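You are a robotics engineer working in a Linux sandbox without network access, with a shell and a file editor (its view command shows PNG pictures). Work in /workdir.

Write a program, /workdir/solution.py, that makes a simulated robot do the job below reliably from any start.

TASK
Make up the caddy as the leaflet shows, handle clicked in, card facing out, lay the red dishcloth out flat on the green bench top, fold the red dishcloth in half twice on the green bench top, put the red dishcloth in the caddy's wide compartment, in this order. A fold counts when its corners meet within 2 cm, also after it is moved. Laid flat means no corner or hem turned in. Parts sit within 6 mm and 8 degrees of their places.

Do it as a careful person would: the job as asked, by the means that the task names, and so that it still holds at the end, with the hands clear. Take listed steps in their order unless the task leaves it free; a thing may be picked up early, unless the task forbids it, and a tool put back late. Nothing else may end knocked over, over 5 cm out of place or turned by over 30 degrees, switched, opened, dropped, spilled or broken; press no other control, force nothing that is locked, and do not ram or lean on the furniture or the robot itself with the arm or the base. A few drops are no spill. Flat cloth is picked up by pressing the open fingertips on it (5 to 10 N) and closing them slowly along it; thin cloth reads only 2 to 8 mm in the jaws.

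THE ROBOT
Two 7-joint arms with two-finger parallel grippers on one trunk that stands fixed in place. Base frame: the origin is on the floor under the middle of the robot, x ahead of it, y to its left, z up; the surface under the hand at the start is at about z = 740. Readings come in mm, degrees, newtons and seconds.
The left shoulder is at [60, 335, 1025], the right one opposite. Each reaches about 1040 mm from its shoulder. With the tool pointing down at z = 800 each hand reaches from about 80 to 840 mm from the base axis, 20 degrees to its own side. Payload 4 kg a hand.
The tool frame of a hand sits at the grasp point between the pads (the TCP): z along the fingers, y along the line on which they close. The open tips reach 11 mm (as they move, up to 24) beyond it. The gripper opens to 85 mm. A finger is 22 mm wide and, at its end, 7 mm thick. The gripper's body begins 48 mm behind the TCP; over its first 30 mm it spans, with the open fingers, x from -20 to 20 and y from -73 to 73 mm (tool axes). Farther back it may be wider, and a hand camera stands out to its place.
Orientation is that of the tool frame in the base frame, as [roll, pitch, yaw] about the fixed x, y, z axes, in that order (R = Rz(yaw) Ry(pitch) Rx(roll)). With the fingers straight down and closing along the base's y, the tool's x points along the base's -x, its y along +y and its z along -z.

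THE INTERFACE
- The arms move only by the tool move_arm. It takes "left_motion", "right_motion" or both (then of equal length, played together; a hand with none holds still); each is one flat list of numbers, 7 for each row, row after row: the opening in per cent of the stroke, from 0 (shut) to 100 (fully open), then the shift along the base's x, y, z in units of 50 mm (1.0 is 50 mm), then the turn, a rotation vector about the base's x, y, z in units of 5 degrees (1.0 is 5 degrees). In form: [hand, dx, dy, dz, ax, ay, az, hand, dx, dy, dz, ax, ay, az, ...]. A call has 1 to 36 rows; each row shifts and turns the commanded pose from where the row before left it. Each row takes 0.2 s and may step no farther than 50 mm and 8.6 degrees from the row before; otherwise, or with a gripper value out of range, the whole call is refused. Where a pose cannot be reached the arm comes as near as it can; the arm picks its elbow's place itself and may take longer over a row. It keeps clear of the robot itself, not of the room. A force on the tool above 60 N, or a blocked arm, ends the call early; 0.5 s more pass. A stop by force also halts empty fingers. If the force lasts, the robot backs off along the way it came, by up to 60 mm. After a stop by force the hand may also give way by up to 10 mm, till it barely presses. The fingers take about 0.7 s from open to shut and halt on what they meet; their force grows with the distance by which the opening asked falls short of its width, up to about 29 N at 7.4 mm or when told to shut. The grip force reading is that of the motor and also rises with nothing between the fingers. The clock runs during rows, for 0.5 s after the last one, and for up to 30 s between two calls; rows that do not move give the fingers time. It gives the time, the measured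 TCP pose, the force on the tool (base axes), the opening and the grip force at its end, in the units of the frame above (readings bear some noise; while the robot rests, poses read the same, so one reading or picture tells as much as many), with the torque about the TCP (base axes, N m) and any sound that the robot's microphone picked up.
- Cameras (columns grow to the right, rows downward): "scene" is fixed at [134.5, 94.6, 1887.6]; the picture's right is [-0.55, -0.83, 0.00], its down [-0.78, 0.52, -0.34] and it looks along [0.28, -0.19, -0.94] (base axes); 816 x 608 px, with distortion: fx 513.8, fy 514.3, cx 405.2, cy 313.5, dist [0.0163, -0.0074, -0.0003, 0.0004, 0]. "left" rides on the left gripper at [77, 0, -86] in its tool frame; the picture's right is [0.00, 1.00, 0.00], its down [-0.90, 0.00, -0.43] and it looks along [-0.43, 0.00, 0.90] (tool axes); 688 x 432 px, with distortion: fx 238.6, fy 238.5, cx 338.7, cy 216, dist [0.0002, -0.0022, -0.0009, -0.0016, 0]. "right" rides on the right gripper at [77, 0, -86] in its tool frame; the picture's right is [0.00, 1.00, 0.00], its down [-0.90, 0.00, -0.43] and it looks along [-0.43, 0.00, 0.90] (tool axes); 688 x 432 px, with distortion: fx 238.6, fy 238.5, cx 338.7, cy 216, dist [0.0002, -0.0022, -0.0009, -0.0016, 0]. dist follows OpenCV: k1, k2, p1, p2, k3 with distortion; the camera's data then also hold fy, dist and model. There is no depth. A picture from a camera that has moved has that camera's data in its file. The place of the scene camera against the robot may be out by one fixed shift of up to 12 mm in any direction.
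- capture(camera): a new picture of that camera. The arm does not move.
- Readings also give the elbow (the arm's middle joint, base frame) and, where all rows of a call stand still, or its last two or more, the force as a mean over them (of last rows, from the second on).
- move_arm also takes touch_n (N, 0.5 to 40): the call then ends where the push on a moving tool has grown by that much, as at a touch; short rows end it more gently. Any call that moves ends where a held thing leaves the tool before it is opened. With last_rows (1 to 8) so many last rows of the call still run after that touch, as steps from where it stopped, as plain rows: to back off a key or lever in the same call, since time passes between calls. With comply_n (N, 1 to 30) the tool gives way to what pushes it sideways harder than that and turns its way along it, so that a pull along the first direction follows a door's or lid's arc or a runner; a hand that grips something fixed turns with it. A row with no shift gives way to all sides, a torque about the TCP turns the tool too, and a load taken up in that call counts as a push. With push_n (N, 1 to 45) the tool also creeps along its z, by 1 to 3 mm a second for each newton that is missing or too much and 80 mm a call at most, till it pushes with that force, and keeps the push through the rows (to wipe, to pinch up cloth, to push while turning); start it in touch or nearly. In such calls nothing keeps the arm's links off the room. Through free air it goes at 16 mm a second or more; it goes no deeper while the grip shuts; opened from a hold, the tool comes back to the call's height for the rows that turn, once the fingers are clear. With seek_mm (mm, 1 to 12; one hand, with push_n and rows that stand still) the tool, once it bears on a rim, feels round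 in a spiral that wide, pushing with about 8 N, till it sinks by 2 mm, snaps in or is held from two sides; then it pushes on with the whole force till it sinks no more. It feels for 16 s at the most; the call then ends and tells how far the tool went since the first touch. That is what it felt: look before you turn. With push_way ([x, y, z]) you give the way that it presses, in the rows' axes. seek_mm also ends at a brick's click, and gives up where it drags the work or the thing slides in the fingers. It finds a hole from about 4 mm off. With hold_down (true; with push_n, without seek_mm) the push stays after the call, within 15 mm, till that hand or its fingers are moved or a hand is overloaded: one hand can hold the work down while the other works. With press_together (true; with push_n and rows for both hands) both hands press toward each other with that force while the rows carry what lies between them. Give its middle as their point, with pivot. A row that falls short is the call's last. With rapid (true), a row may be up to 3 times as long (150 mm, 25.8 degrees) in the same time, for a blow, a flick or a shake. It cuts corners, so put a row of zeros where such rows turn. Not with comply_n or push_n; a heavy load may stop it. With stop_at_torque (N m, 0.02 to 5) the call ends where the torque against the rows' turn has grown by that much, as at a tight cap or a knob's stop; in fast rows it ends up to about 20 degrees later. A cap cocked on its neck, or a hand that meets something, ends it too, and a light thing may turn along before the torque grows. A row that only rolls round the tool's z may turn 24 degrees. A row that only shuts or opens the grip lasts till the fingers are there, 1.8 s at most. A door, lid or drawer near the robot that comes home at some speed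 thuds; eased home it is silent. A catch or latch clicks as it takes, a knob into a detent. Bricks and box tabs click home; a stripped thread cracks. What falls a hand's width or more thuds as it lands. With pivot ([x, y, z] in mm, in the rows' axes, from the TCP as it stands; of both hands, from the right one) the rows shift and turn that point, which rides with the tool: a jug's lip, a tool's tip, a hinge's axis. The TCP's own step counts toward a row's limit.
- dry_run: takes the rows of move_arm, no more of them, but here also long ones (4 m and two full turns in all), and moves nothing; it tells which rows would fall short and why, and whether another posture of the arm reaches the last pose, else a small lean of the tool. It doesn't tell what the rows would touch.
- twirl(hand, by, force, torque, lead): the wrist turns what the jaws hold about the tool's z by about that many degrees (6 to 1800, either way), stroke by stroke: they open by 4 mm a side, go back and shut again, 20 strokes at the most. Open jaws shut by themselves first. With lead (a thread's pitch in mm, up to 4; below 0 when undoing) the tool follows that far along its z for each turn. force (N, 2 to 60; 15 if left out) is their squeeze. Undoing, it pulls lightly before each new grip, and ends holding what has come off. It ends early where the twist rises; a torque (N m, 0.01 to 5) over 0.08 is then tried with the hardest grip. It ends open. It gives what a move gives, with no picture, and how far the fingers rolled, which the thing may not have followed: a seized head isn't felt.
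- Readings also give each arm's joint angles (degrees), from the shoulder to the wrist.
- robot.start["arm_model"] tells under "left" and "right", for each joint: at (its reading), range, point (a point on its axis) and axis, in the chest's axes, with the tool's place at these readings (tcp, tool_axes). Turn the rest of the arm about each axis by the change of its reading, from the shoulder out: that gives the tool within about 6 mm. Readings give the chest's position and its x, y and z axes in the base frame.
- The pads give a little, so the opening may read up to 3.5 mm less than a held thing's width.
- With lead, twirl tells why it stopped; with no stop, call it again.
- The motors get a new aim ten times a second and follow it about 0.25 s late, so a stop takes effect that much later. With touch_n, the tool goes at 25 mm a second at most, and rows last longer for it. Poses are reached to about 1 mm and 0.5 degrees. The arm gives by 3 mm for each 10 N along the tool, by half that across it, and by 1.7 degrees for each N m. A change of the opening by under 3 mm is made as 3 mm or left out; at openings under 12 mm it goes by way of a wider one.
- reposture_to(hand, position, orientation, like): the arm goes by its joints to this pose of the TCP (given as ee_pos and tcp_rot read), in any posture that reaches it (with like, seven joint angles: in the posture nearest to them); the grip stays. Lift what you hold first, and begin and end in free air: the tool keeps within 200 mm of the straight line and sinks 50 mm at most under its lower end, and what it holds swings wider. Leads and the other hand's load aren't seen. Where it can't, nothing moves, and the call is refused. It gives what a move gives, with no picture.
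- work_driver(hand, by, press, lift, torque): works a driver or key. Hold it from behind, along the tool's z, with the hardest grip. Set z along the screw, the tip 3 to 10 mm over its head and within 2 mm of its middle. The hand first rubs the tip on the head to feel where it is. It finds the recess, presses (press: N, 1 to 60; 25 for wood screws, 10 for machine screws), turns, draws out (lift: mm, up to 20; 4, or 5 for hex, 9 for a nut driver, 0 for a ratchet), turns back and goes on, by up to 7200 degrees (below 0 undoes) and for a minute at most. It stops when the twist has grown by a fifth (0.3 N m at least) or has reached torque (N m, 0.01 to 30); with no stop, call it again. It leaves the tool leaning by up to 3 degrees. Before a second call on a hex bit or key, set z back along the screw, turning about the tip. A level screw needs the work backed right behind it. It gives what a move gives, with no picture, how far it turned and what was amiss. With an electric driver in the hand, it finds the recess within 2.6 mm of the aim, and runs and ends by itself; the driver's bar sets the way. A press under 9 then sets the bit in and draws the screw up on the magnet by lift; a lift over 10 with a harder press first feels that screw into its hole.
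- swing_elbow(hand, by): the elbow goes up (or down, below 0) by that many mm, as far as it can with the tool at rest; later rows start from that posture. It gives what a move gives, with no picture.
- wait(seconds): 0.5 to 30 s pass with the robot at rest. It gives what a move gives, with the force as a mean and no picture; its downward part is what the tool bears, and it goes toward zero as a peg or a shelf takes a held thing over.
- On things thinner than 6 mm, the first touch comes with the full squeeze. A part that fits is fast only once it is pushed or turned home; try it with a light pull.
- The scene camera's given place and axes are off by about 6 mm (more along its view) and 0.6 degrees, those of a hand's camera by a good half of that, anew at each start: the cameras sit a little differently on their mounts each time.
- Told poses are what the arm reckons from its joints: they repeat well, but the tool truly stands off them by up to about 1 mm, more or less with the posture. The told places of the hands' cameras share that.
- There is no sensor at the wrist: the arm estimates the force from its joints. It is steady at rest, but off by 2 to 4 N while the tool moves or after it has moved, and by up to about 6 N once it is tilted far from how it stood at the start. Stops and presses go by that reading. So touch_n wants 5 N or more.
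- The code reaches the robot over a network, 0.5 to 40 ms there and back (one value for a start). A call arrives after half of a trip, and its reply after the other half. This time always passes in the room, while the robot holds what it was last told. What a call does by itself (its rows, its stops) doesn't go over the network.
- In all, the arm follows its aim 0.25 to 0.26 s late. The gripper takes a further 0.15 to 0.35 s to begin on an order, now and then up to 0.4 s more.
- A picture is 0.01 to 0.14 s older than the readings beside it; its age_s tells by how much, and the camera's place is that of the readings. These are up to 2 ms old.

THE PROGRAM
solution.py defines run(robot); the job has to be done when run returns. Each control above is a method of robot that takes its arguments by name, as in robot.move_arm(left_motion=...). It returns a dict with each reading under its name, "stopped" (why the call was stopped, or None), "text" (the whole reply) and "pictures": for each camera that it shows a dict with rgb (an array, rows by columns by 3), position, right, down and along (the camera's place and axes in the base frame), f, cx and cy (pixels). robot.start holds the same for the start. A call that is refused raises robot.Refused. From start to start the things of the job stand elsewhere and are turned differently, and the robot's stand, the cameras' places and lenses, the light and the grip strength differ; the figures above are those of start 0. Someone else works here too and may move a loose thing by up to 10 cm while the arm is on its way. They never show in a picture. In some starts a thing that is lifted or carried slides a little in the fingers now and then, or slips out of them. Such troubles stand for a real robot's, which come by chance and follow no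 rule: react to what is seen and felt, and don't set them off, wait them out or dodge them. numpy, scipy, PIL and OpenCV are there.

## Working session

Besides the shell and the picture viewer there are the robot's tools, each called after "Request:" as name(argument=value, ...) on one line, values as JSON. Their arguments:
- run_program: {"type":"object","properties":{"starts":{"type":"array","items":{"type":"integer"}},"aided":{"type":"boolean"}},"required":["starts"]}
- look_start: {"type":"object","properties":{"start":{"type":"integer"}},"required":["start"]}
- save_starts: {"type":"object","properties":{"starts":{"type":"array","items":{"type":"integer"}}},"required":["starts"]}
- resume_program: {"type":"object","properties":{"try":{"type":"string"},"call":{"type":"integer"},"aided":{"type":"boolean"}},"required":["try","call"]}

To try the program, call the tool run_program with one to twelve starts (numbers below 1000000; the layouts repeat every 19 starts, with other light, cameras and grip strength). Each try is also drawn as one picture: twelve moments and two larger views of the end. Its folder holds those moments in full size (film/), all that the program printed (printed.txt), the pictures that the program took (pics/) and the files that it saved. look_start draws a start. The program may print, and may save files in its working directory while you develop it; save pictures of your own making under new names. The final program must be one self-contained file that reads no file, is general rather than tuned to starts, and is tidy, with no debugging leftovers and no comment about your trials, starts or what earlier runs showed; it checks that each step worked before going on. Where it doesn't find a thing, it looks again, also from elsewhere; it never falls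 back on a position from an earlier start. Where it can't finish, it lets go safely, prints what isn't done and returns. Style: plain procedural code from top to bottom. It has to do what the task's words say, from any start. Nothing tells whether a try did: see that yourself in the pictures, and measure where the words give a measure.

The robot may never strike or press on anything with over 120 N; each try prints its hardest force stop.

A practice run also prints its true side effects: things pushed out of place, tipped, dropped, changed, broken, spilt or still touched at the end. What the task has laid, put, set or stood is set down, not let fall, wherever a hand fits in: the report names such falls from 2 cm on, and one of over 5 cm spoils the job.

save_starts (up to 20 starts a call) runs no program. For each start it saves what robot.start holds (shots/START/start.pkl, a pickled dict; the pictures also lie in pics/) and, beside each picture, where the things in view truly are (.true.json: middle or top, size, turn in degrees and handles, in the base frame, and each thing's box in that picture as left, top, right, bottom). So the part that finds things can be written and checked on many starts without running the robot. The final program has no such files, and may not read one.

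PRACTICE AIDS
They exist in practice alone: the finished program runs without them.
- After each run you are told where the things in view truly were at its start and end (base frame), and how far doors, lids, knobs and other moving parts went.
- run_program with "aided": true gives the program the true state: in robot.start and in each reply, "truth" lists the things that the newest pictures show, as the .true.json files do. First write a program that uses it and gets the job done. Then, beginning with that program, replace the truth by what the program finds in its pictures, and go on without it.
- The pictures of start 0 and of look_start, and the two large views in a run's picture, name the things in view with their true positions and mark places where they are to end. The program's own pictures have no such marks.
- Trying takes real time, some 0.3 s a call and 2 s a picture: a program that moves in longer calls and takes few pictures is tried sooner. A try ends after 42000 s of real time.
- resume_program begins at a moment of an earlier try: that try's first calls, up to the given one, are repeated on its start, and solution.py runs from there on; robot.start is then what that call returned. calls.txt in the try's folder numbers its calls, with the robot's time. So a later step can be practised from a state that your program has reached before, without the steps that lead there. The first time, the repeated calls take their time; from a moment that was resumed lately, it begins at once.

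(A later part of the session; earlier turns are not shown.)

Request:
run_program(starts=[0,3,8,10,12,18], aided=true)

```text
start 0: the program ran to its end; ended at 561 s after 248 calls; force stops 0; side effects: none; picture: runs/024_start0/film.png
truly, at the start (base frame, mm): teal caddy middle [429.0, -233.0, 760.0], turned -129.0 degrees; white caddy insert middle [435.0, 285.0, 771.0], turned -4.0 degrees; dish gel bottle middle [341.0, 364.0, 810.0], turned -94.0 degrees; scouring powder tub middle [336.0, 293.0, 796.0], turned -94.0 degrees; pot brush middle [330.0, 221.0, 790.0], turned -94.0 degrees; combo price card middle [273.0, 348.0, 773.0], turned -94.0 degrees; green scouring pad middle [263.0, 236.0, 771.0], turned -94.0 degrees; teal caddy handle middle [500.0, 280.0, 811.0], turned -4.0 degrees; red dishcloth middle [490.0, -12.0, 760.0], its own corners [[465.0, 60.0, 741.0], [405.0, -28.0, 786.0], [488.0, -119.0, 772.0], [592.0, 7.0, 741.0]], 28% lying open; green bench top top [620.0, -35.0, 740.0], turned 90.0 degrees; caddy's wide compartment top [389.0, -264.0, 744.0], turned -129.0 degrees; caddy parts tray middle [386.0, 289.0, 755.0], turned -94.0 degrees; caddy leaflet middle [772.0, -89.0, 873.0], turned -80.0 degrees; yellow t-shirt middle [748.0, 360.0, 772.0], its own corners (two of the hem, then the upper outer ends) [[669.0, 355.0, 741.0], [741.0, 363.0, 741.0], [797.0, 261.0, 741.0], [693.0, 437.0, 741.0]], the middle of its top edge [832.0, 337.0, 745.0], 20% lying open
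truly, at the end (base frame, mm): teal caddy middle [389.0, -450.0, 760.0], turned 0.0 degrees; white caddy insert middle [435.0, 285.0, 771.0], turned -4.0 degrees; dish gel bottle middle [341.0, 364.0, 810.0], turned -94.0 degrees; scouring powder tub middle [336.0, 293.0, 796.0], turned -94.0 degrees; pot brush middle [330.0, 221.0, 790.0], turned -94.0 degrees; combo price card middle [273.0, 348.0, 773.0], turned -94.0 degrees; green scouring pad middle [263.0, 236.0, 771.0], turned -94.0 degrees; teal caddy handle middle [500.0, 280.0, 811.0], turned -4.0 degrees; red dishcloth middle [425.0, -10.0, 749.0], its own corners [[498.0, -185.0, 741.0], [426.0, -35.0, 741.0], [411.0, 176.0, 741.0], [405.0, -18.0, 742.0]], 42% lying open; green bench top top [620.0, -35.0, 740.0], turned 90.0 degrees; caddy's wide compartment top [439.0, -461.0, 744.0], turned 0.0 degrees; caddy leaflet middle [772.0, -89.0, 873.0], turned -80.0 degrees
EXC  * (len(spots) - 1) + above[h] for h in spots})
    ~~~~~~~~~^^^^^^^^^^^^^^^^^^^^^^^^^^^^^^^^^^^^^^^^^^^^^^^^^^^^^^^^^^^^^^
  File "solution.py", line 170, in move_both
    raise Trouble(f"the {hand} arm did not get where it was sent")
<run_path>.Trouble: the right arm did not get where it was sent

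start 3: the program ran to its end; ended at 138 s after 66 calls; force stops 0; side effects: none; picture: runs/024_start3/film.png
truly, at the start (base frame, mm): teal caddy middle [438.0, -163.0, 760.0], turned 178.0 degrees; white caddy insert middle [450.0, 404.0, 771.0], turned 3.0 degrees; dish gel bottle middle [347.0, 471.0, 810.0], turned -87.0 degrees; scouring powder tub middle [351.0, 399.0, 796.0], turned -87.0 degrees; pot brush middle [354.0, 327.0, 790.0], turned -87.0 degrees; combo price card middle [281.0, 446.0, 773.0], turned -87.0 degrees; green scouring pad middle [286.0, 334.0, 771.0], turned -87.0 degrees; teal caddy handle middle [515.0, 408.0, 811.0], turned 3.0 degrees; red dishcloth middle [417.0, 52.0, 758.0], its own corners [[378.0, 103.0, 741.0], [349.0, -29.0, 742.0], [440.0, -38.0, 787.0], [492.0, 121.0, 741.0]], 34% lying open; green bench top top [620.0, 65.0, 740.0], turned 90.0 degrees; caddy's wide compartment top [388.0, -150.0, 744.0], turned 178.0 degrees; caddy parts tray middle [400.0, 402.0, 755.0], turned -87.0 degrees; caddy leaflet middle [773.0, 38.0, 873.0], turned -102.0 degrees
truly, at the end (base frame, mm): teal caddy middle [388.0, -396.0, 760.0], turned 1.0 degrees; white caddy insert middle [450.0, 404.0, 771.0], turned 3.0 degrees; dish gel bottle middle [347.0, 471.0, 810.0], turned -87.0 degrees; scouring powder tub middle [351.0, 399.0, 796.0], turned -87.0 degrees; pot brush middle [354.0, 327.0, 790.0], turned -87.0 degrees; combo price card middle [281.0, 446.0, 773.0], turned -87.0 degrees; green scouring pad middle [286.0, 334.0, 771.0], turned -87.0 degrees; teal caddy handle middle [515.0, 408.0, 811.0], turned 3.0 degrees; red dishcloth middle [417.0, 51.0, 758.0], its own corners [[378.0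, 103.0, 741.0], [349.0, -29.0, 742.0], [430.0, -73.0, 741.0], [492.0, 121.0, 741.0]], 35% lying open; green bench top top [620.0, 65.0, 740.0], turned 90.0 degrees; caddy's wide compartment top [438.0, -407.0, 744.0], turned 1.0 degrees; caddy leaflet middle [773.0, 38.0, 873.0], turned -102.0 degrees
EXC  * (len(spots) - 1) + above[h] for h in spots})
    ~~~~~~~~~^^^^^^^^^^^^^^^^^^^^^^^^^^^^^^^^^^^^^^^^^^^^^^^^^^^^^^^^^^^^^^
  File "solution.py", line 170, in move_both
    raise Trouble(f"the {hand} arm did not get where it was sent")
<run_path>.Trouble: the right arm did not get where it was sent

start 8: the program ran to its end; ended at 199 s after 104 calls; force stops 0; side effects: none; picture: runs/024_start8/film.png
truly, at the start (base frame, mm): teal caddy middle [556.0, -203.0, 760.0], turned -19.0 degrees; white caddy insert middle [537.0, 458.0, 771.0], turned 3.0 degrees; dish gel bottle middle [434.0, 524.0, 810.0], turned -87.0 degrees; scouring powder tub middle [437.0, 452.0, 796.0], turned -87.0 degrees; pot brush middle [441.0, 381.0, 790.0], turned -87.0 degrees; combo price card middle [368.0, 499.0, 773.0], turned -87.0 degrees; green scouring pad middle [373.0, 387.0, 771.0], turned -87.0 degrees; teal caddy handle middle [602.0, 461.0, 811.0], turned 3.0 degrees; red dishcloth middle [555.0, 116.0, 757.0], its own corners [[515.0, 171.0, 741.0], [501.0, 42.0, 747.0], [553.0, 1.0, 741.0], [657.0, 165.0, 741.0]], 31% lying open; green bench top top [720.0, 115.0, 740.0], turned 90.0 degrees; caddy's wide compartment top [600.0, -230.0, 744.0], turned -19.0 degrees; caddy parts tray middle [487.0, 455.0, 755.0], turned -87.0 degrees
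truly, at the end (base frame, mm): teal caddy middle [490.0, -346.0, 760.0], turned 0.0 degrees; white caddy insert middle [537.0, 458.0, 771.0], turned 3.0 degrees; dish gel bottle middle [434.0, 524.0, 810.0], turned -87.0 degrees; scouring powder tub middle [437.0, 452.0, 796.0], turned -87.0 degrees; pot brush middle [441.0, 381.0, 790.0], turned -87.0 degrees; combo price card middle [368.0, 499.0, 773.0], turned -87.0 degrees; green scouring pad middle [373.0, 387.0, 771.0], turned -87.0 degrees; teal caddy handle middle [602.0, 461.0, 811.0], turned 3.0 degrees; red dishcloth middle [493.0, 137.0, 750.0], its own corners [[495.0, 213.0, 752.0], [434.0, 54.0, 764.0], [550.0, -48.0, 741.0], [431.0, 139.0, 741.0]], 36% lying open; green bench top top [720.0, 115.0, 740.0], turned 90.0 degrees; caddy's wide compartment top [540.0, -357.0, 744.0], turned 0.0 degrees; caddy leaflet middle [892.0, 124.0, 873.0], turned -83.0 degrees
EXC  * (len(spots) - 1) + above[h] for h in spots})
    ~~~~~~~~~^^^^^^^^^^^^^^^^^^^^^^^^^^^^^^^^^^^^^^^^^^^^^^^^^^^^^^^^^^^^^^
  File "solution.py", line 170, in move_both
    raise Trouble(f"the {hand} arm did not get where it was sent")
<run_path>.Trouble: the right arm did not get where it was sent

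start 10: the program ran to its end; ended at 112 s after 55 calls; force stops 0; side effects: none; picture: runs/024_start10/film.png
truly, at the start (base frame, mm): teal caddy middle [525.0, -181.0, 760.0], turned -88.0 degrees; white caddy insert middle [493.0, 390.0, 771.0], turned -6.0 degrees; dish gel bottle middle [401.0, 473.0, 810.0], turned -96.0 degrees; scouring powder tub middle [393.0, 401.0, 796.0], turned -96.0 degrees; pot brush middle [385.0, 329.0, 790.0], turned -96.0 degrees; combo price card middle [332.0, 458.0, 773.0], turned -96.0 degrees; green scouring pad middle [319.0, 347.0, 771.0], turned -96.0 degrees; teal caddy handle middle [557.0, 384.0, 811.0], turned -6.0 degrees; red dishcloth middle [491.0, 35.0, 760.0], its own corners [[448.0, 84.0, 741.0], [418.0, -29.0, 769.0], [491.0, -79.0, 772.0], [585.0, 81.0, 741.0]], 30% lying open; green bench top top [670.0, 65.0, 740.0], turned 90.0 degrees; caddy's wide compartment top [515.0, -232.0, 744.0], turned -88.0 degrees; caddy parts tray middle [443.0, 396.0, 755.0], turned -96.0 degrees; caddy leaflet middle [845.0, 15.0, 873.0], turned -92.0 degrees; yellow t-shirt middle [798.0, 459.0, 772.0], its own corners (two of the hem, then the upper outer ends) [[719.0, 455.0, 741.0], [791.0, 463.0, 741.0], [847.0, 361.0, 741.0], [743.0, 536.0, 741.0]], the middle of its top edge [882.0, 436.0, 745.0], 20% lying open
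truly, at the end (base frame, mm): teal caddy middle [435.0, -395.0, 760.0], turned 0.0 degrees; white caddy insert middle [493.0, 390.0, 771.0], turned -6.0 degrees; dish gel bottle middle [401.0, 473.0, 810.0], turned -96.0 degrees; scouring powder tub middle [393.0, 401.0, 796.0], turned -96.0 degrees; pot brush middle [385.0, 329.0, 790.0], turned -96.0 degrees; combo price card middle [332.0, 458.0, 773.0], turned -96.0 degrees; green scouring pad middle [319.0, 347.0, 771.0], turned -96.0 degrees; teal caddy handle middle [557.0, 384.0, 811.0], turned -6.0 degrees; red dishcloth middle [461.0, -14.0, 754.0], its own corners [[463.0, 54.0, 741.0], [354.0, -28.0, 742.0], [392.0, -137.0, 749.0], [582.0, -16.0, 741.0]], 38% lying open; caddy's wide compartment top [485.0, -406.0, 744.0], turned 0.0 degrees; caddy leaflet middle [845.0, 15.0, 873.0], turned -92.0 degrees
EXC  * (len(spots) - 1) + above[h] for h in spots})
    ~~~~~~~~~^^^^^^^^^^^^^^^^^^^^^^^^^^^^^^^^^^^^^^^^^^^^^^^^^^^^^^^^^^^^^^
  File "solution.py", line 170, in move_both
    raise Trouble(f"the {hand} arm did not get where it was sent")
<run_path>.Trouble: the right arm did not get where it was sent

start 12: the program ran to its end; ended at 448 s after 217 calls; force stops 0; side effects: dishcloth is still touched; picture: runs/024_start12/film.png
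truly, at the start (base frame, mm): teal caddy middle [444.0, -85.0, 760.0], turned 73.0 degrees; white caddy insert middle [439.0, 502.0, 771.0], turned 6.0 degrees; dish gel bottle middle [332.0, 563.0, 810.0], turned -84.0 degrees; scouring powder tub middle [340.0, 492.0, 796.0], turned -84.0 degrees; pot brush middle [347.0, 420.0, 790.0], turned -84.0 degrees; combo price card middle [268.0, 535.0, 773.0], turned -84.0 degrees; green scouring pad middle [278.0, 423.0, 771.0], turned -84.0 degrees; teal caddy handle middle [504.0, 509.0, 811.0], turned 6.0 degrees; red dishcloth middle [528.0, 168.0, 758.0], its own corners [[497.0, 221.0, 741.0], [464.0, 87.0, 745.0], [496.0, 63.0, 766.0], [634.0, 224.0, 741.0]], 32% lying open; green bench top top [620.0, 165.0, 740.0], turned 90.0 degrees; caddy's wide compartment top [470.0, -40.0, 744.0], turned 73.0 degrees; caddy leaflet middle [784.0, 92.0, 873.0], turned -94.0 degrees; caddy parts tray middle [389.0, 497.0, 755.0], turned -84.0 degrees
truly, at the end (base frame, mm): teal caddy middle [389.0, -295.0, 760.0], turned -1.0 degrees; white caddy insert middle [439.0, 502.0, 771.0], turned 6.0 degrees; dish gel bottle middle [332.0, 563.0, 810.0], turned -84.0 degrees; scouring powder tub middle [340.0, 492.0, 796.0], turned -84.0 degrees; pot brush middle [347.0, 420.0, 790.0], turned -84.0 degrees; combo price card middle [268.0, 535.0, 773.0], turned -84.0 degrees; green scouring pad middle [278.0, 423.0, 771.0], turned -84.0 degrees; teal caddy handle middle [504.0, 509.0, 811.0], turned 6.0 degrees; red dishcloth middle [260.0, 93.0, 989.0], its own corners [[205.0, 17.0, 948.0], [240.0, 137.0, 851.0], [257.0, 203.0, 1019.0], [287.0, 59.0, 971.0]], 18% lying open; green bench top top [620.0, 165.0, 740.0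], turned 90.0 degrees; caddy's wide compartment top [439.0, -307.0, 744.0], turned -1.0 degrees; caddy parts tray middle [389.0, 497.0, 755.0], turned -84.0 degrees
EXC ^^^^^^^^
  File "solution.py", line 978, in lay
    move_both(legs, speed=speed + 30)
    ~~~~~~~~~^^^^^^^^^^^^^^^^^^^^^^^^
  File "solution.py", line 170, in move_both
    raise Trouble(f"the {hand} arm did not get where it was sent")
<run_path>.Trouble: the right arm did not get where it was sent

start 18: the program ran to its end; ended at 113 s after 57 calls; force stops 0; side effects: none; picture: runs/024_start18/film.png
truly, at the start (base frame, mm): teal caddy middle [441.0, -238.0, 760.0], turned -124.0 degrees; white caddy insert middle [454.0, 391.0, 771.0], turned -1.0 degrees; dish gel bottle middle [355.0, 465.0, 810.0], turned -91.0 degrees; scouring powder tub middle [354.0, 393.0, 796.0], turned -91.0 degrees; pot brush middle [352.0, 321.0, 790.0], turned -91.0 degrees; combo price card middle [287.0, 445.0, 773.0], turned -91.0 degrees; green scouring pad middle [284.0, 333.0, 771.0], turned -91.0 degrees; teal caddy handle middle [519.0, 390.0, 811.0], turned -1.0 degrees; red dishcloth middle [473.0, 18.0, 755.0], its own corners [[418.0, 80.0, 741.0], [413.0, -44.0, 778.0], [559.0, -108.0, 741.0], [544.0, 72.0, 741.0]], 38% lying open; green bench top top [620.0, 65.0, 740.0], turned 90.0 degrees; caddy's wide compartment top [404.0, -273.0, 744.0], turned -124.0 degrees; caddy parts tray middle [404.0, 392.0, 755.0], turned -91.0 degrees; caddy leaflet middle [777.0, 26.0, 873.0], turned -85.0 degrees
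truly, at the end (base frame, mm): teal caddy middle [389.0, -395.0, 760.0], turned 0.0 degrees; white caddy insert middle [454.0, 391.0, 771.0], turned -1.0 degrees; dish gel bottle middle [355.0, 465.0, 810.0], turned -91.0 degrees; scouring powder tub middle [354.0, 393.0, 796.0], turned -91.0 degrees; pot brush middle [352.0, 321.0, 790.0], turned -91.0 degrees; combo price card middle [287.0, 445.0, 773.0], turned -91.0 degrees; green scouring pad middle [284.0, 333.0, 771.0], turned -91.0 degrees; teal caddy handle middle [519.0, 390.0, 811.0], turned -1.0 degrees; red dishcloth middle [473.0, 18.0, 755.0], its own corners [[418.0, 80.0, 741.0], [409.0, -67.0, 759.0], [559.0, -108.0, 741.0], [544.0, 72.0, 741.0]], 39% lying open; green bench top top [620.0, 65.0, 740.0], turned 90.0 degrees; caddy's wide compartment top [439.0, -406.0, 744.0], turned 0.0 degrees; caddy leaflet middle [777.0, 26.0, 873.0], turned -85.0 degrees
EXC  * (len(spots) - 1) + above[h] for h in spots})
    ~~~~~~~~~^^^^^^^^^^^^^^^^^^^^^^^^^^^^^^^^^^^^^^^^^^^^^^^^^^^^^^^^^^^^^^
  File "solution.py", line 170, in move_both
    raise Trouble(f"the {hand} arm did not get where it was sent")
<run_path>.Trouble: the right arm did not get where it was sent
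```

```bash
cd /workdir; ls; ls runs | tail -20; wc -l src/*
```

```text
dev
pics
runs
shots
solution.py
src
src_old
start0
021_start3
021_start8
022_start10
022_start13
022_start18
022_start8
023_start0
023_start1
023_start12
023_start16
023_start17
023_start2
023_start5
023_start8
024_start0
024_start10
024_start12
024_start18
024_start3
024_start8
   54 src/a_head.py
  212 src/b_motion.py
   53 src/c_camera.py
  192 src/d_see_parts.py
  226 src/e_assembly.py
  173 src/f_see_cloth.py
  285 src/g_cloth.py
 1195 total
```

```bash
cd /workdir; cat src/a_head.py src/b_motion.py src/c_camera.py
```

```text
import cv2
import numpy as np
from scipy.optimize import least_squares
from scipy.spatial.transform import Rotation

HANDS = ("left", "right")
SHOULDER = {"left": np.array([60.0, 335.0, 1025.0]), "right": np.array([60.0, -335.0, 1025.0])}
SIDE_OF = {"left": 1, "right": -1}
EASY_JOINTS = [0, 22, 0, 86, 0, 72, 0]
CAMERA_IN_TOOL = np.array([77.0, 0.0, -86.0])
SIGHT_IN_TOOL = np.array([-0.15, 0.0, 1.0])
FINGER_ROW = 245
BENCH_Z = 740.0
TRAY_Z = 746.0
CADDY_Z = 744.0
CLEAR_Z = 885.0
AHEAD, LEFTWARD = np.eye(2)
TIP = 24.0
SIDE = 290.0
STRIPE = 11.0
CHECK = SIDE / 6 - STRIPE

COLOURS = {"teal": (-1.15, 0.5, 0.5), "white": (0, 0, 1), "pale": (-0.6, 0, 1.3), "wood": (1, 0, -1.5), "green": (-0.8, 1, -0.2)}
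HOLE_X = -6.3
HOLES = {"brush": (64, 23.2), "tub": (0, 25.4), "bottle": (-64, 22.4)}

# The parts in the leaflet's order: place on the tray (from the insert), place in the caddy (foot above its floor),
# fingertips on the part, turn and lean of the tool against the part, width in the jaws, depth of the seat.
PARTS = {
    "insert": dict(tray=(0, 0, 0), home=(-109, 0, 0), tips=(29, 0, 33), turn=180, lean=15, width=50, depth=36),
    "handle": dict(tray=(65, 0, 0), home=(-58.4, 0, 0), tips=(0, 0, 104), turn=270, lean=0, width=6, depth=36),
    "brush": dict(tray=(-100, -72, -90), home=(HOLE_X, 64, 0), tips=(0, 0, 60), turn=180, lean=0, width=31, depth=30),
    "tub": dict(tray=(-100, 0, -90), home=(HOLE_X, 0, 0), tips=(0, 0, 72), turn=180, lean=0, width=47, depth=30),
    "bottle": dict(tray=(-100, 72, -90), home=(HOLE_X, -64, 0), tips=(0, 0, 109), turn=180, lean=0, width=24, depth=30),
    "card": dict(tray=(-168, 50, -90), home=(50, -108.3, 8), tips=(0, 0, 40), turn=180, lean=0, width=1, depth=28),
    "pad": dict(tray=(-168, -62, -90), home=(50, 120, 8), tips=(0, 0, 36), turn=270, lean=0, width=62, depth=24),
}
# How each thing is looked at: the point aimed at, the tool's turn against the thing, and the tool's height.
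VIEWS = {"caddy": ((0, 0), 270, 960), "insert": ((-60, 0), 180, 960), "handle": ((55, 0), 180, 960),
         "brush": ((-40, 0), 180, 930), "tub": ((-35, 0), 180, 930), "bottle": ((-30, 0), 180, 940),
         "card": ((0, 70), 180, 930), "pad": ((0, 0), 270, 900)}
# Where the caddy is held to slide it, empty and made up: the point, the tool's height, the width in the jaws.
BY_CHANNEL = ((-58.4, 0), 780, 15)
BY_POCKET = ((50, 121), 768, 72)

state = {}


class Trouble(Exception):
    """A step that cannot be completed."""


class Slipped(Trouble):
    """A held thing has left the fingers."""


# ---------------------------------------------------------------- geometry

def unit(v):
    v = np.asarray(v, float)
    return v / max(np.linalg.norm(v), 1e-9)


def heading(angle):
    return np.array([np.cos(np.radians(angle)), np.sin(np.radians(angle))])


def left_of(way):
    return np.array([-way[1], way[0]])


def angle_of(v):
    return float(np.degrees(np.arctan2(v[1], v[0])))


def wrap(angle, period=360.0):
    return (angle + period / 2) % period - period / 2


def turn_matrix(vector):
    return Rotation.from_rotvec(vector, degrees=True).as_matrix()


def pose(xy, z, yaw, lean=(0.0, 0.0)):
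    """A tool pose: place, yaw, and the lean of the fingers towards x and y in degrees."""
    return np.array([xy[0], xy[1], z, yaw, lean[0], lean[1]], float)


def tool_axes(p):
    return turn_matrix([p[5], -p[4], 0]) @ turn_matrix([0, 0, p[3]]) @ np.diag([-1.0, 1.0, -1.0])


def shifted(p, dxy=(0.0, 0.0), dz=0.0):
    return p + np.array([dxy[0], dxy[1], dz, 0, 0, 0])


def at_height(p, z):
    return shifted(p, dz=z - p[2])


# ---------------------------------------------------------------- arms

def other(hand):
    return "right" if hand == "left" else "left"


def note(reply):
    """Keeps a reply's readings and follows each tool's yaw without wrapping it."""
    state["reply"] = reply
    state["clicked"] = state.get("clicked") or "snap" in reply["text"] or "click" in reply["text"]
    for hand in HANDS:
        axes = Rotation.from_euler("xyz", reply[hand + "_tcp_rot"], degrees=True).as_matrix()
        lean = unit(axes[:2, 2]) * np.degrees(np.arccos(np.clip(-axes[2, 2], -1, 1)))
        upright = turn_matrix([-lean[1], lean[0], 0]) @ axes
        place = np.array(reply[hand + "_ee_pos"], float)
        expected = easy_yaw(hand, place) - SIDE_OF[hand] * reply[hand + "_joint angles"][6]
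        yaw = expected + wrap(angle_of(-upright[:2, 0]) - expected)
        state[hand] = pose(place, place[2], yaw, lean)
    return reply


def here(hand):
    return state[hand].copy()


def width(hand):
    return state["reply"][hand + "_width"]


def force(hand):
    return np.array(state["reply"][hand + "_wrist_force"], float)


def row(hand, start, end, opening=None):
    turn = Rotation.from_matrix(tool_axes(end) @ tool_axes(start).T).as_rotvec(degrees=True)
    opening = state["opening"][hand] if opening is None else opening
    return [min(100.0, opening / 0.85), *((end - start)[:3] / 50), *(turn / 5)]


def play(rows, **options):
    """Plays rows for one or both hands, up to the first stop."""
    count = len(next(iter(rows.values())))
    calls = -(-count // 36)
    for part in np.array_split(np.arange(count), calls):
        motion = {hand + "_motion": [float(v) for i in part for v in rows[hand][i]] for hand in rows}
        reply = note(state["robot"].move_arm(**motion, **options))
        if reply["stopped"]:
            break
    return reply


def move_both(paths, speed=220.0, turn=40.0, **options):
    """Moves the hands through equally long lists of poses, in step, at mm/s and degrees/s."""
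    steps = {hand: [here(hand)] for hand in paths}
    for leg in zip(*paths.values()):
        ways = [end - steps[hand][-1] for hand, end in zip(paths, leg)]
        seconds = max(max(np.linalg.norm(w[:3]) / speed, np.linalg.norm(w[3:]) / turn) for w in ways)
        for hand, end in zip(paths, leg):
            steps[hand] += list(np.linspace(steps[hand][-1], end, max(1, int(np.ceil(seconds / 0.2))) + 1)[1:])
    while True:
        reply = play({h: [row(h, a, b) for a, b in zip(s, s[1:])] for h, s in steps.items()}, **options)
        check_holds()
        if "left the tool" not in (reply["stopped"] or ""):
            break
        done = int(np.argmin(sum(np.linalg.norm(np.array(s[1:]) - here(h), axis=1) for h, s in steps.items())))
        steps = {h: [here(h)] + s[min(done + 2, len(s) - 1):] for h, s in steps.items()}
    if not options:
        for hand in paths:
            if np.linalg.norm((here(hand) - steps[hand][-1])[:3]) > 12:
                raise Trouble(f"the {hand} arm did not get where it was sent")
    return reply


def check_holds():
    """Raises Slipped if a hand that should hold something has shut on nothing."""
    for hand, least in list(state["holds"].items()):
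        if width(hand) < least:
            del state["holds"][hand]
            raise Slipped(f"the {hand} hand lost its hold")


def move(hand, *poses, **options):
    return move_both({hand: poses}, **options)


def set_opening(hand, opening):
    """The opening that the hand's next rows ask for."""
    state["opening"][hand] = opening


def grip(hands, opening, step=85.0, **options):
    """Brings the fingers to an opening, by at least the step in each row."""
    hands = [hands] if isinstance(hands, str) else hands
    count = max(1, int(min(abs(state["opening"][h] - opening) for h in hands) / step))
    plan = {}
    for hand in hands:
        openings = np.linspace(state["opening"][hand], opening, count + 1)[1:]
        plan[hand] = [row(hand, here(hand), here(hand), w) for w in openings]
        set_opening(hand, opening)
        state["holds"].pop(hand, None)
    return play(plan, **options)


def easy_yaw(hand, xy):
    """The yaw at which the last joint is in the middle of its range."""
    return angle_of(np.asarray(xy[:2]) - SHOULDER[hand][:2]) + 180


def nearest_yaw(hand, xy, yaw, period=180.0, near=None):
    """Of the yaws that differ by the period, the comfortable one nearest to the present one."""
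    near = here(hand)[3] if near is None else near
    choices = [yaw + period * k for k in range(-8, 9)]
    return min(choices, key=lambda y: abs(y - near) + 100 * max(0, abs(y - easy_yaw(hand, xy)) - 158))


def wrist_of(hand, p):
    """The way from shoulder to wrist; the arm is straight when it is 735 mm long."""
    return p[:3] - 310 * tool_axes(p)[:, 2] - SHOULDER[hand]


def stretch_of(hand, p):
    return np.linalg.norm(wrist_of(hand, p))


def within_reach(hand, p):
    """The pose, leaned so that the arm is neither stretched straight nor has its upper part upright."""
    away = unit(p[:2] - SHOULDER[hand][:2])
    p = p.copy()
    for _ in range(45):
        wrist = wrist_of(hand, p)
        length = np.linalg.norm(wrist)
        if length > 690:
            p[4:] += away
        elif np.arcsin(wrist[2] / length) + np.arccos((78645 + length ** 2) / (842 * length)) > np.radians(85):
            p[4:] -= away
        else:
            break
    return p


def travel(hand, *poses):
    """Moves a hand through free air, leaning it on the way wherever the arm needs that."""
    path = [here(hand), *poses]
    steps = []
    for start, end in zip(path, path[1:]):
        count = int(max(np.linalg.norm((end - start)[:3]) / 44, np.linalg.norm((end - start)[3:]) / 8)) + 1
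        steps += [within_reach(hand, p) for p in np.linspace(start, end, count + 1)[1:]]
    move(hand, *steps, speed=240, turn=42)


def go_to(hand, p, z=930.0):
    """Goes up to a height at least, across, and down to a pose."""
    z = max(z, p[2], here(hand)[2])
    travel(hand, at_height(here(hand), z), at_height(p, z), p)


def rest_pose(hand):
    place = SHOULDER[hand][:2] + [360, 200 * SIDE_OF[hand]]
    return pose(place, 1000, easy_yaw(hand, place))


def ready_arm(hand):
    """Brings an arm to an easy posture, with the elbow up and the last joint centred."""
    p = pose(SHOULDER[hand][:2] + [450, 0], 1020, 180)
    turn = Rotation.from_matrix(tool_axes(p)).as_euler("xyz", degrees=True)
    note(state["robot"].reposture_to(hand=hand, position=p[:3].tolist(), orientation=turn.tolist(), like=EASY_JOINTS))


# ---------------------------------------------------------------- cameras

def take(camera):
    """A new picture, with the camera's place and axes corrected for how it sits on its mount."""
    picture = dict(state["robot"].capture(camera=camera)["pictures"][camera])
    picture["position"] = np.asarray(picture["position"], float)
    picture["axes"] = np.stack([picture[k] for k in ("right", "down", "along")], 1)
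    picture["free rows"] = FINGER_ROW - 35 * (camera in state["holds"])
    return remounted(picture, state["mount"][camera])


def remounted(picture, mount):
    """The picture with its camera shifted and turned in its own axes."""
    axes = picture["axes"]
    return {**picture, "position": picture["position"] + axes @ mount[:3], "axes": axes @ turn_matrix(mount[3:])}


def project(picture, points):
    """Pixels of points in the base frame; what lies behind the camera falls far outside."""
    local = (np.asarray(points, float) - picture["position"]) @ picture["axes"]
    depth = np.maximum(local[..., 2], 1e-3)
    x, y = np.clip(local[..., 0] / depth, -3, 3), np.clip(local[..., 1] / depth, -3, 3)
    k1, k2, p1, p2, k3 = picture["dist"]
    r2 = np.minimum(x * x + y * y, 4.0)
    gain = 1 + r2 * (k1 + r2 * (k2 + r2 * k3))
    u = picture["cx"] + picture["f"] * (x * gain + 2 * p1 * x * y + p2 * (r2 + 2 * x * x))
    v = picture["cy"] + picture["fy"] * (y * gain + p1 * (r2 + 2 * y * y) + 2 * p2 * x * y)
    return np.stack([u, v], -1)


def plan_view(picture, image, middle, half, z, step=1.0, unseen=0.0):
    """An image laid onto a level plane; rows run along y and columns along x."""
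    ticks = np.arange(-half, half + step / 2, step)
    x, y = np.meshgrid(middle[0] + ticks, middle[1] + ticks)
    uv = project(picture, np.stack([x, y, np.full_like(x, z)], -1)).astype(np.float32)
    return cv2.remap(image, uv[..., 0], uv[..., 1], cv2.INTER_LINEAR, borderValue=unseen)


def view_pose(hand, target, z, yaw):
    """The pose at a height from which a point shows amid the part of the picture that the fingers leave free."""
    p = pose(target, z, nearest_yaw(hand, target, yaw, 360))
    for _ in range(6):
        p = within_reach(hand, pose(p, z, p[3]))
        camera, sight = p[:3] + tool_axes(p) @ CAMERA_IN_TOOL, tool_axes(p) @ SIGHT_IN_TOOL
        p[:2] += (target - camera - sight * (target[2] - camera[2]) / sight[2])[:2]
    return p


def look(hand, target, z, yaw):
    go_to(hand, view_pose(hand, np.asarray(target, float), z, yaw))
    return take(hand)
```

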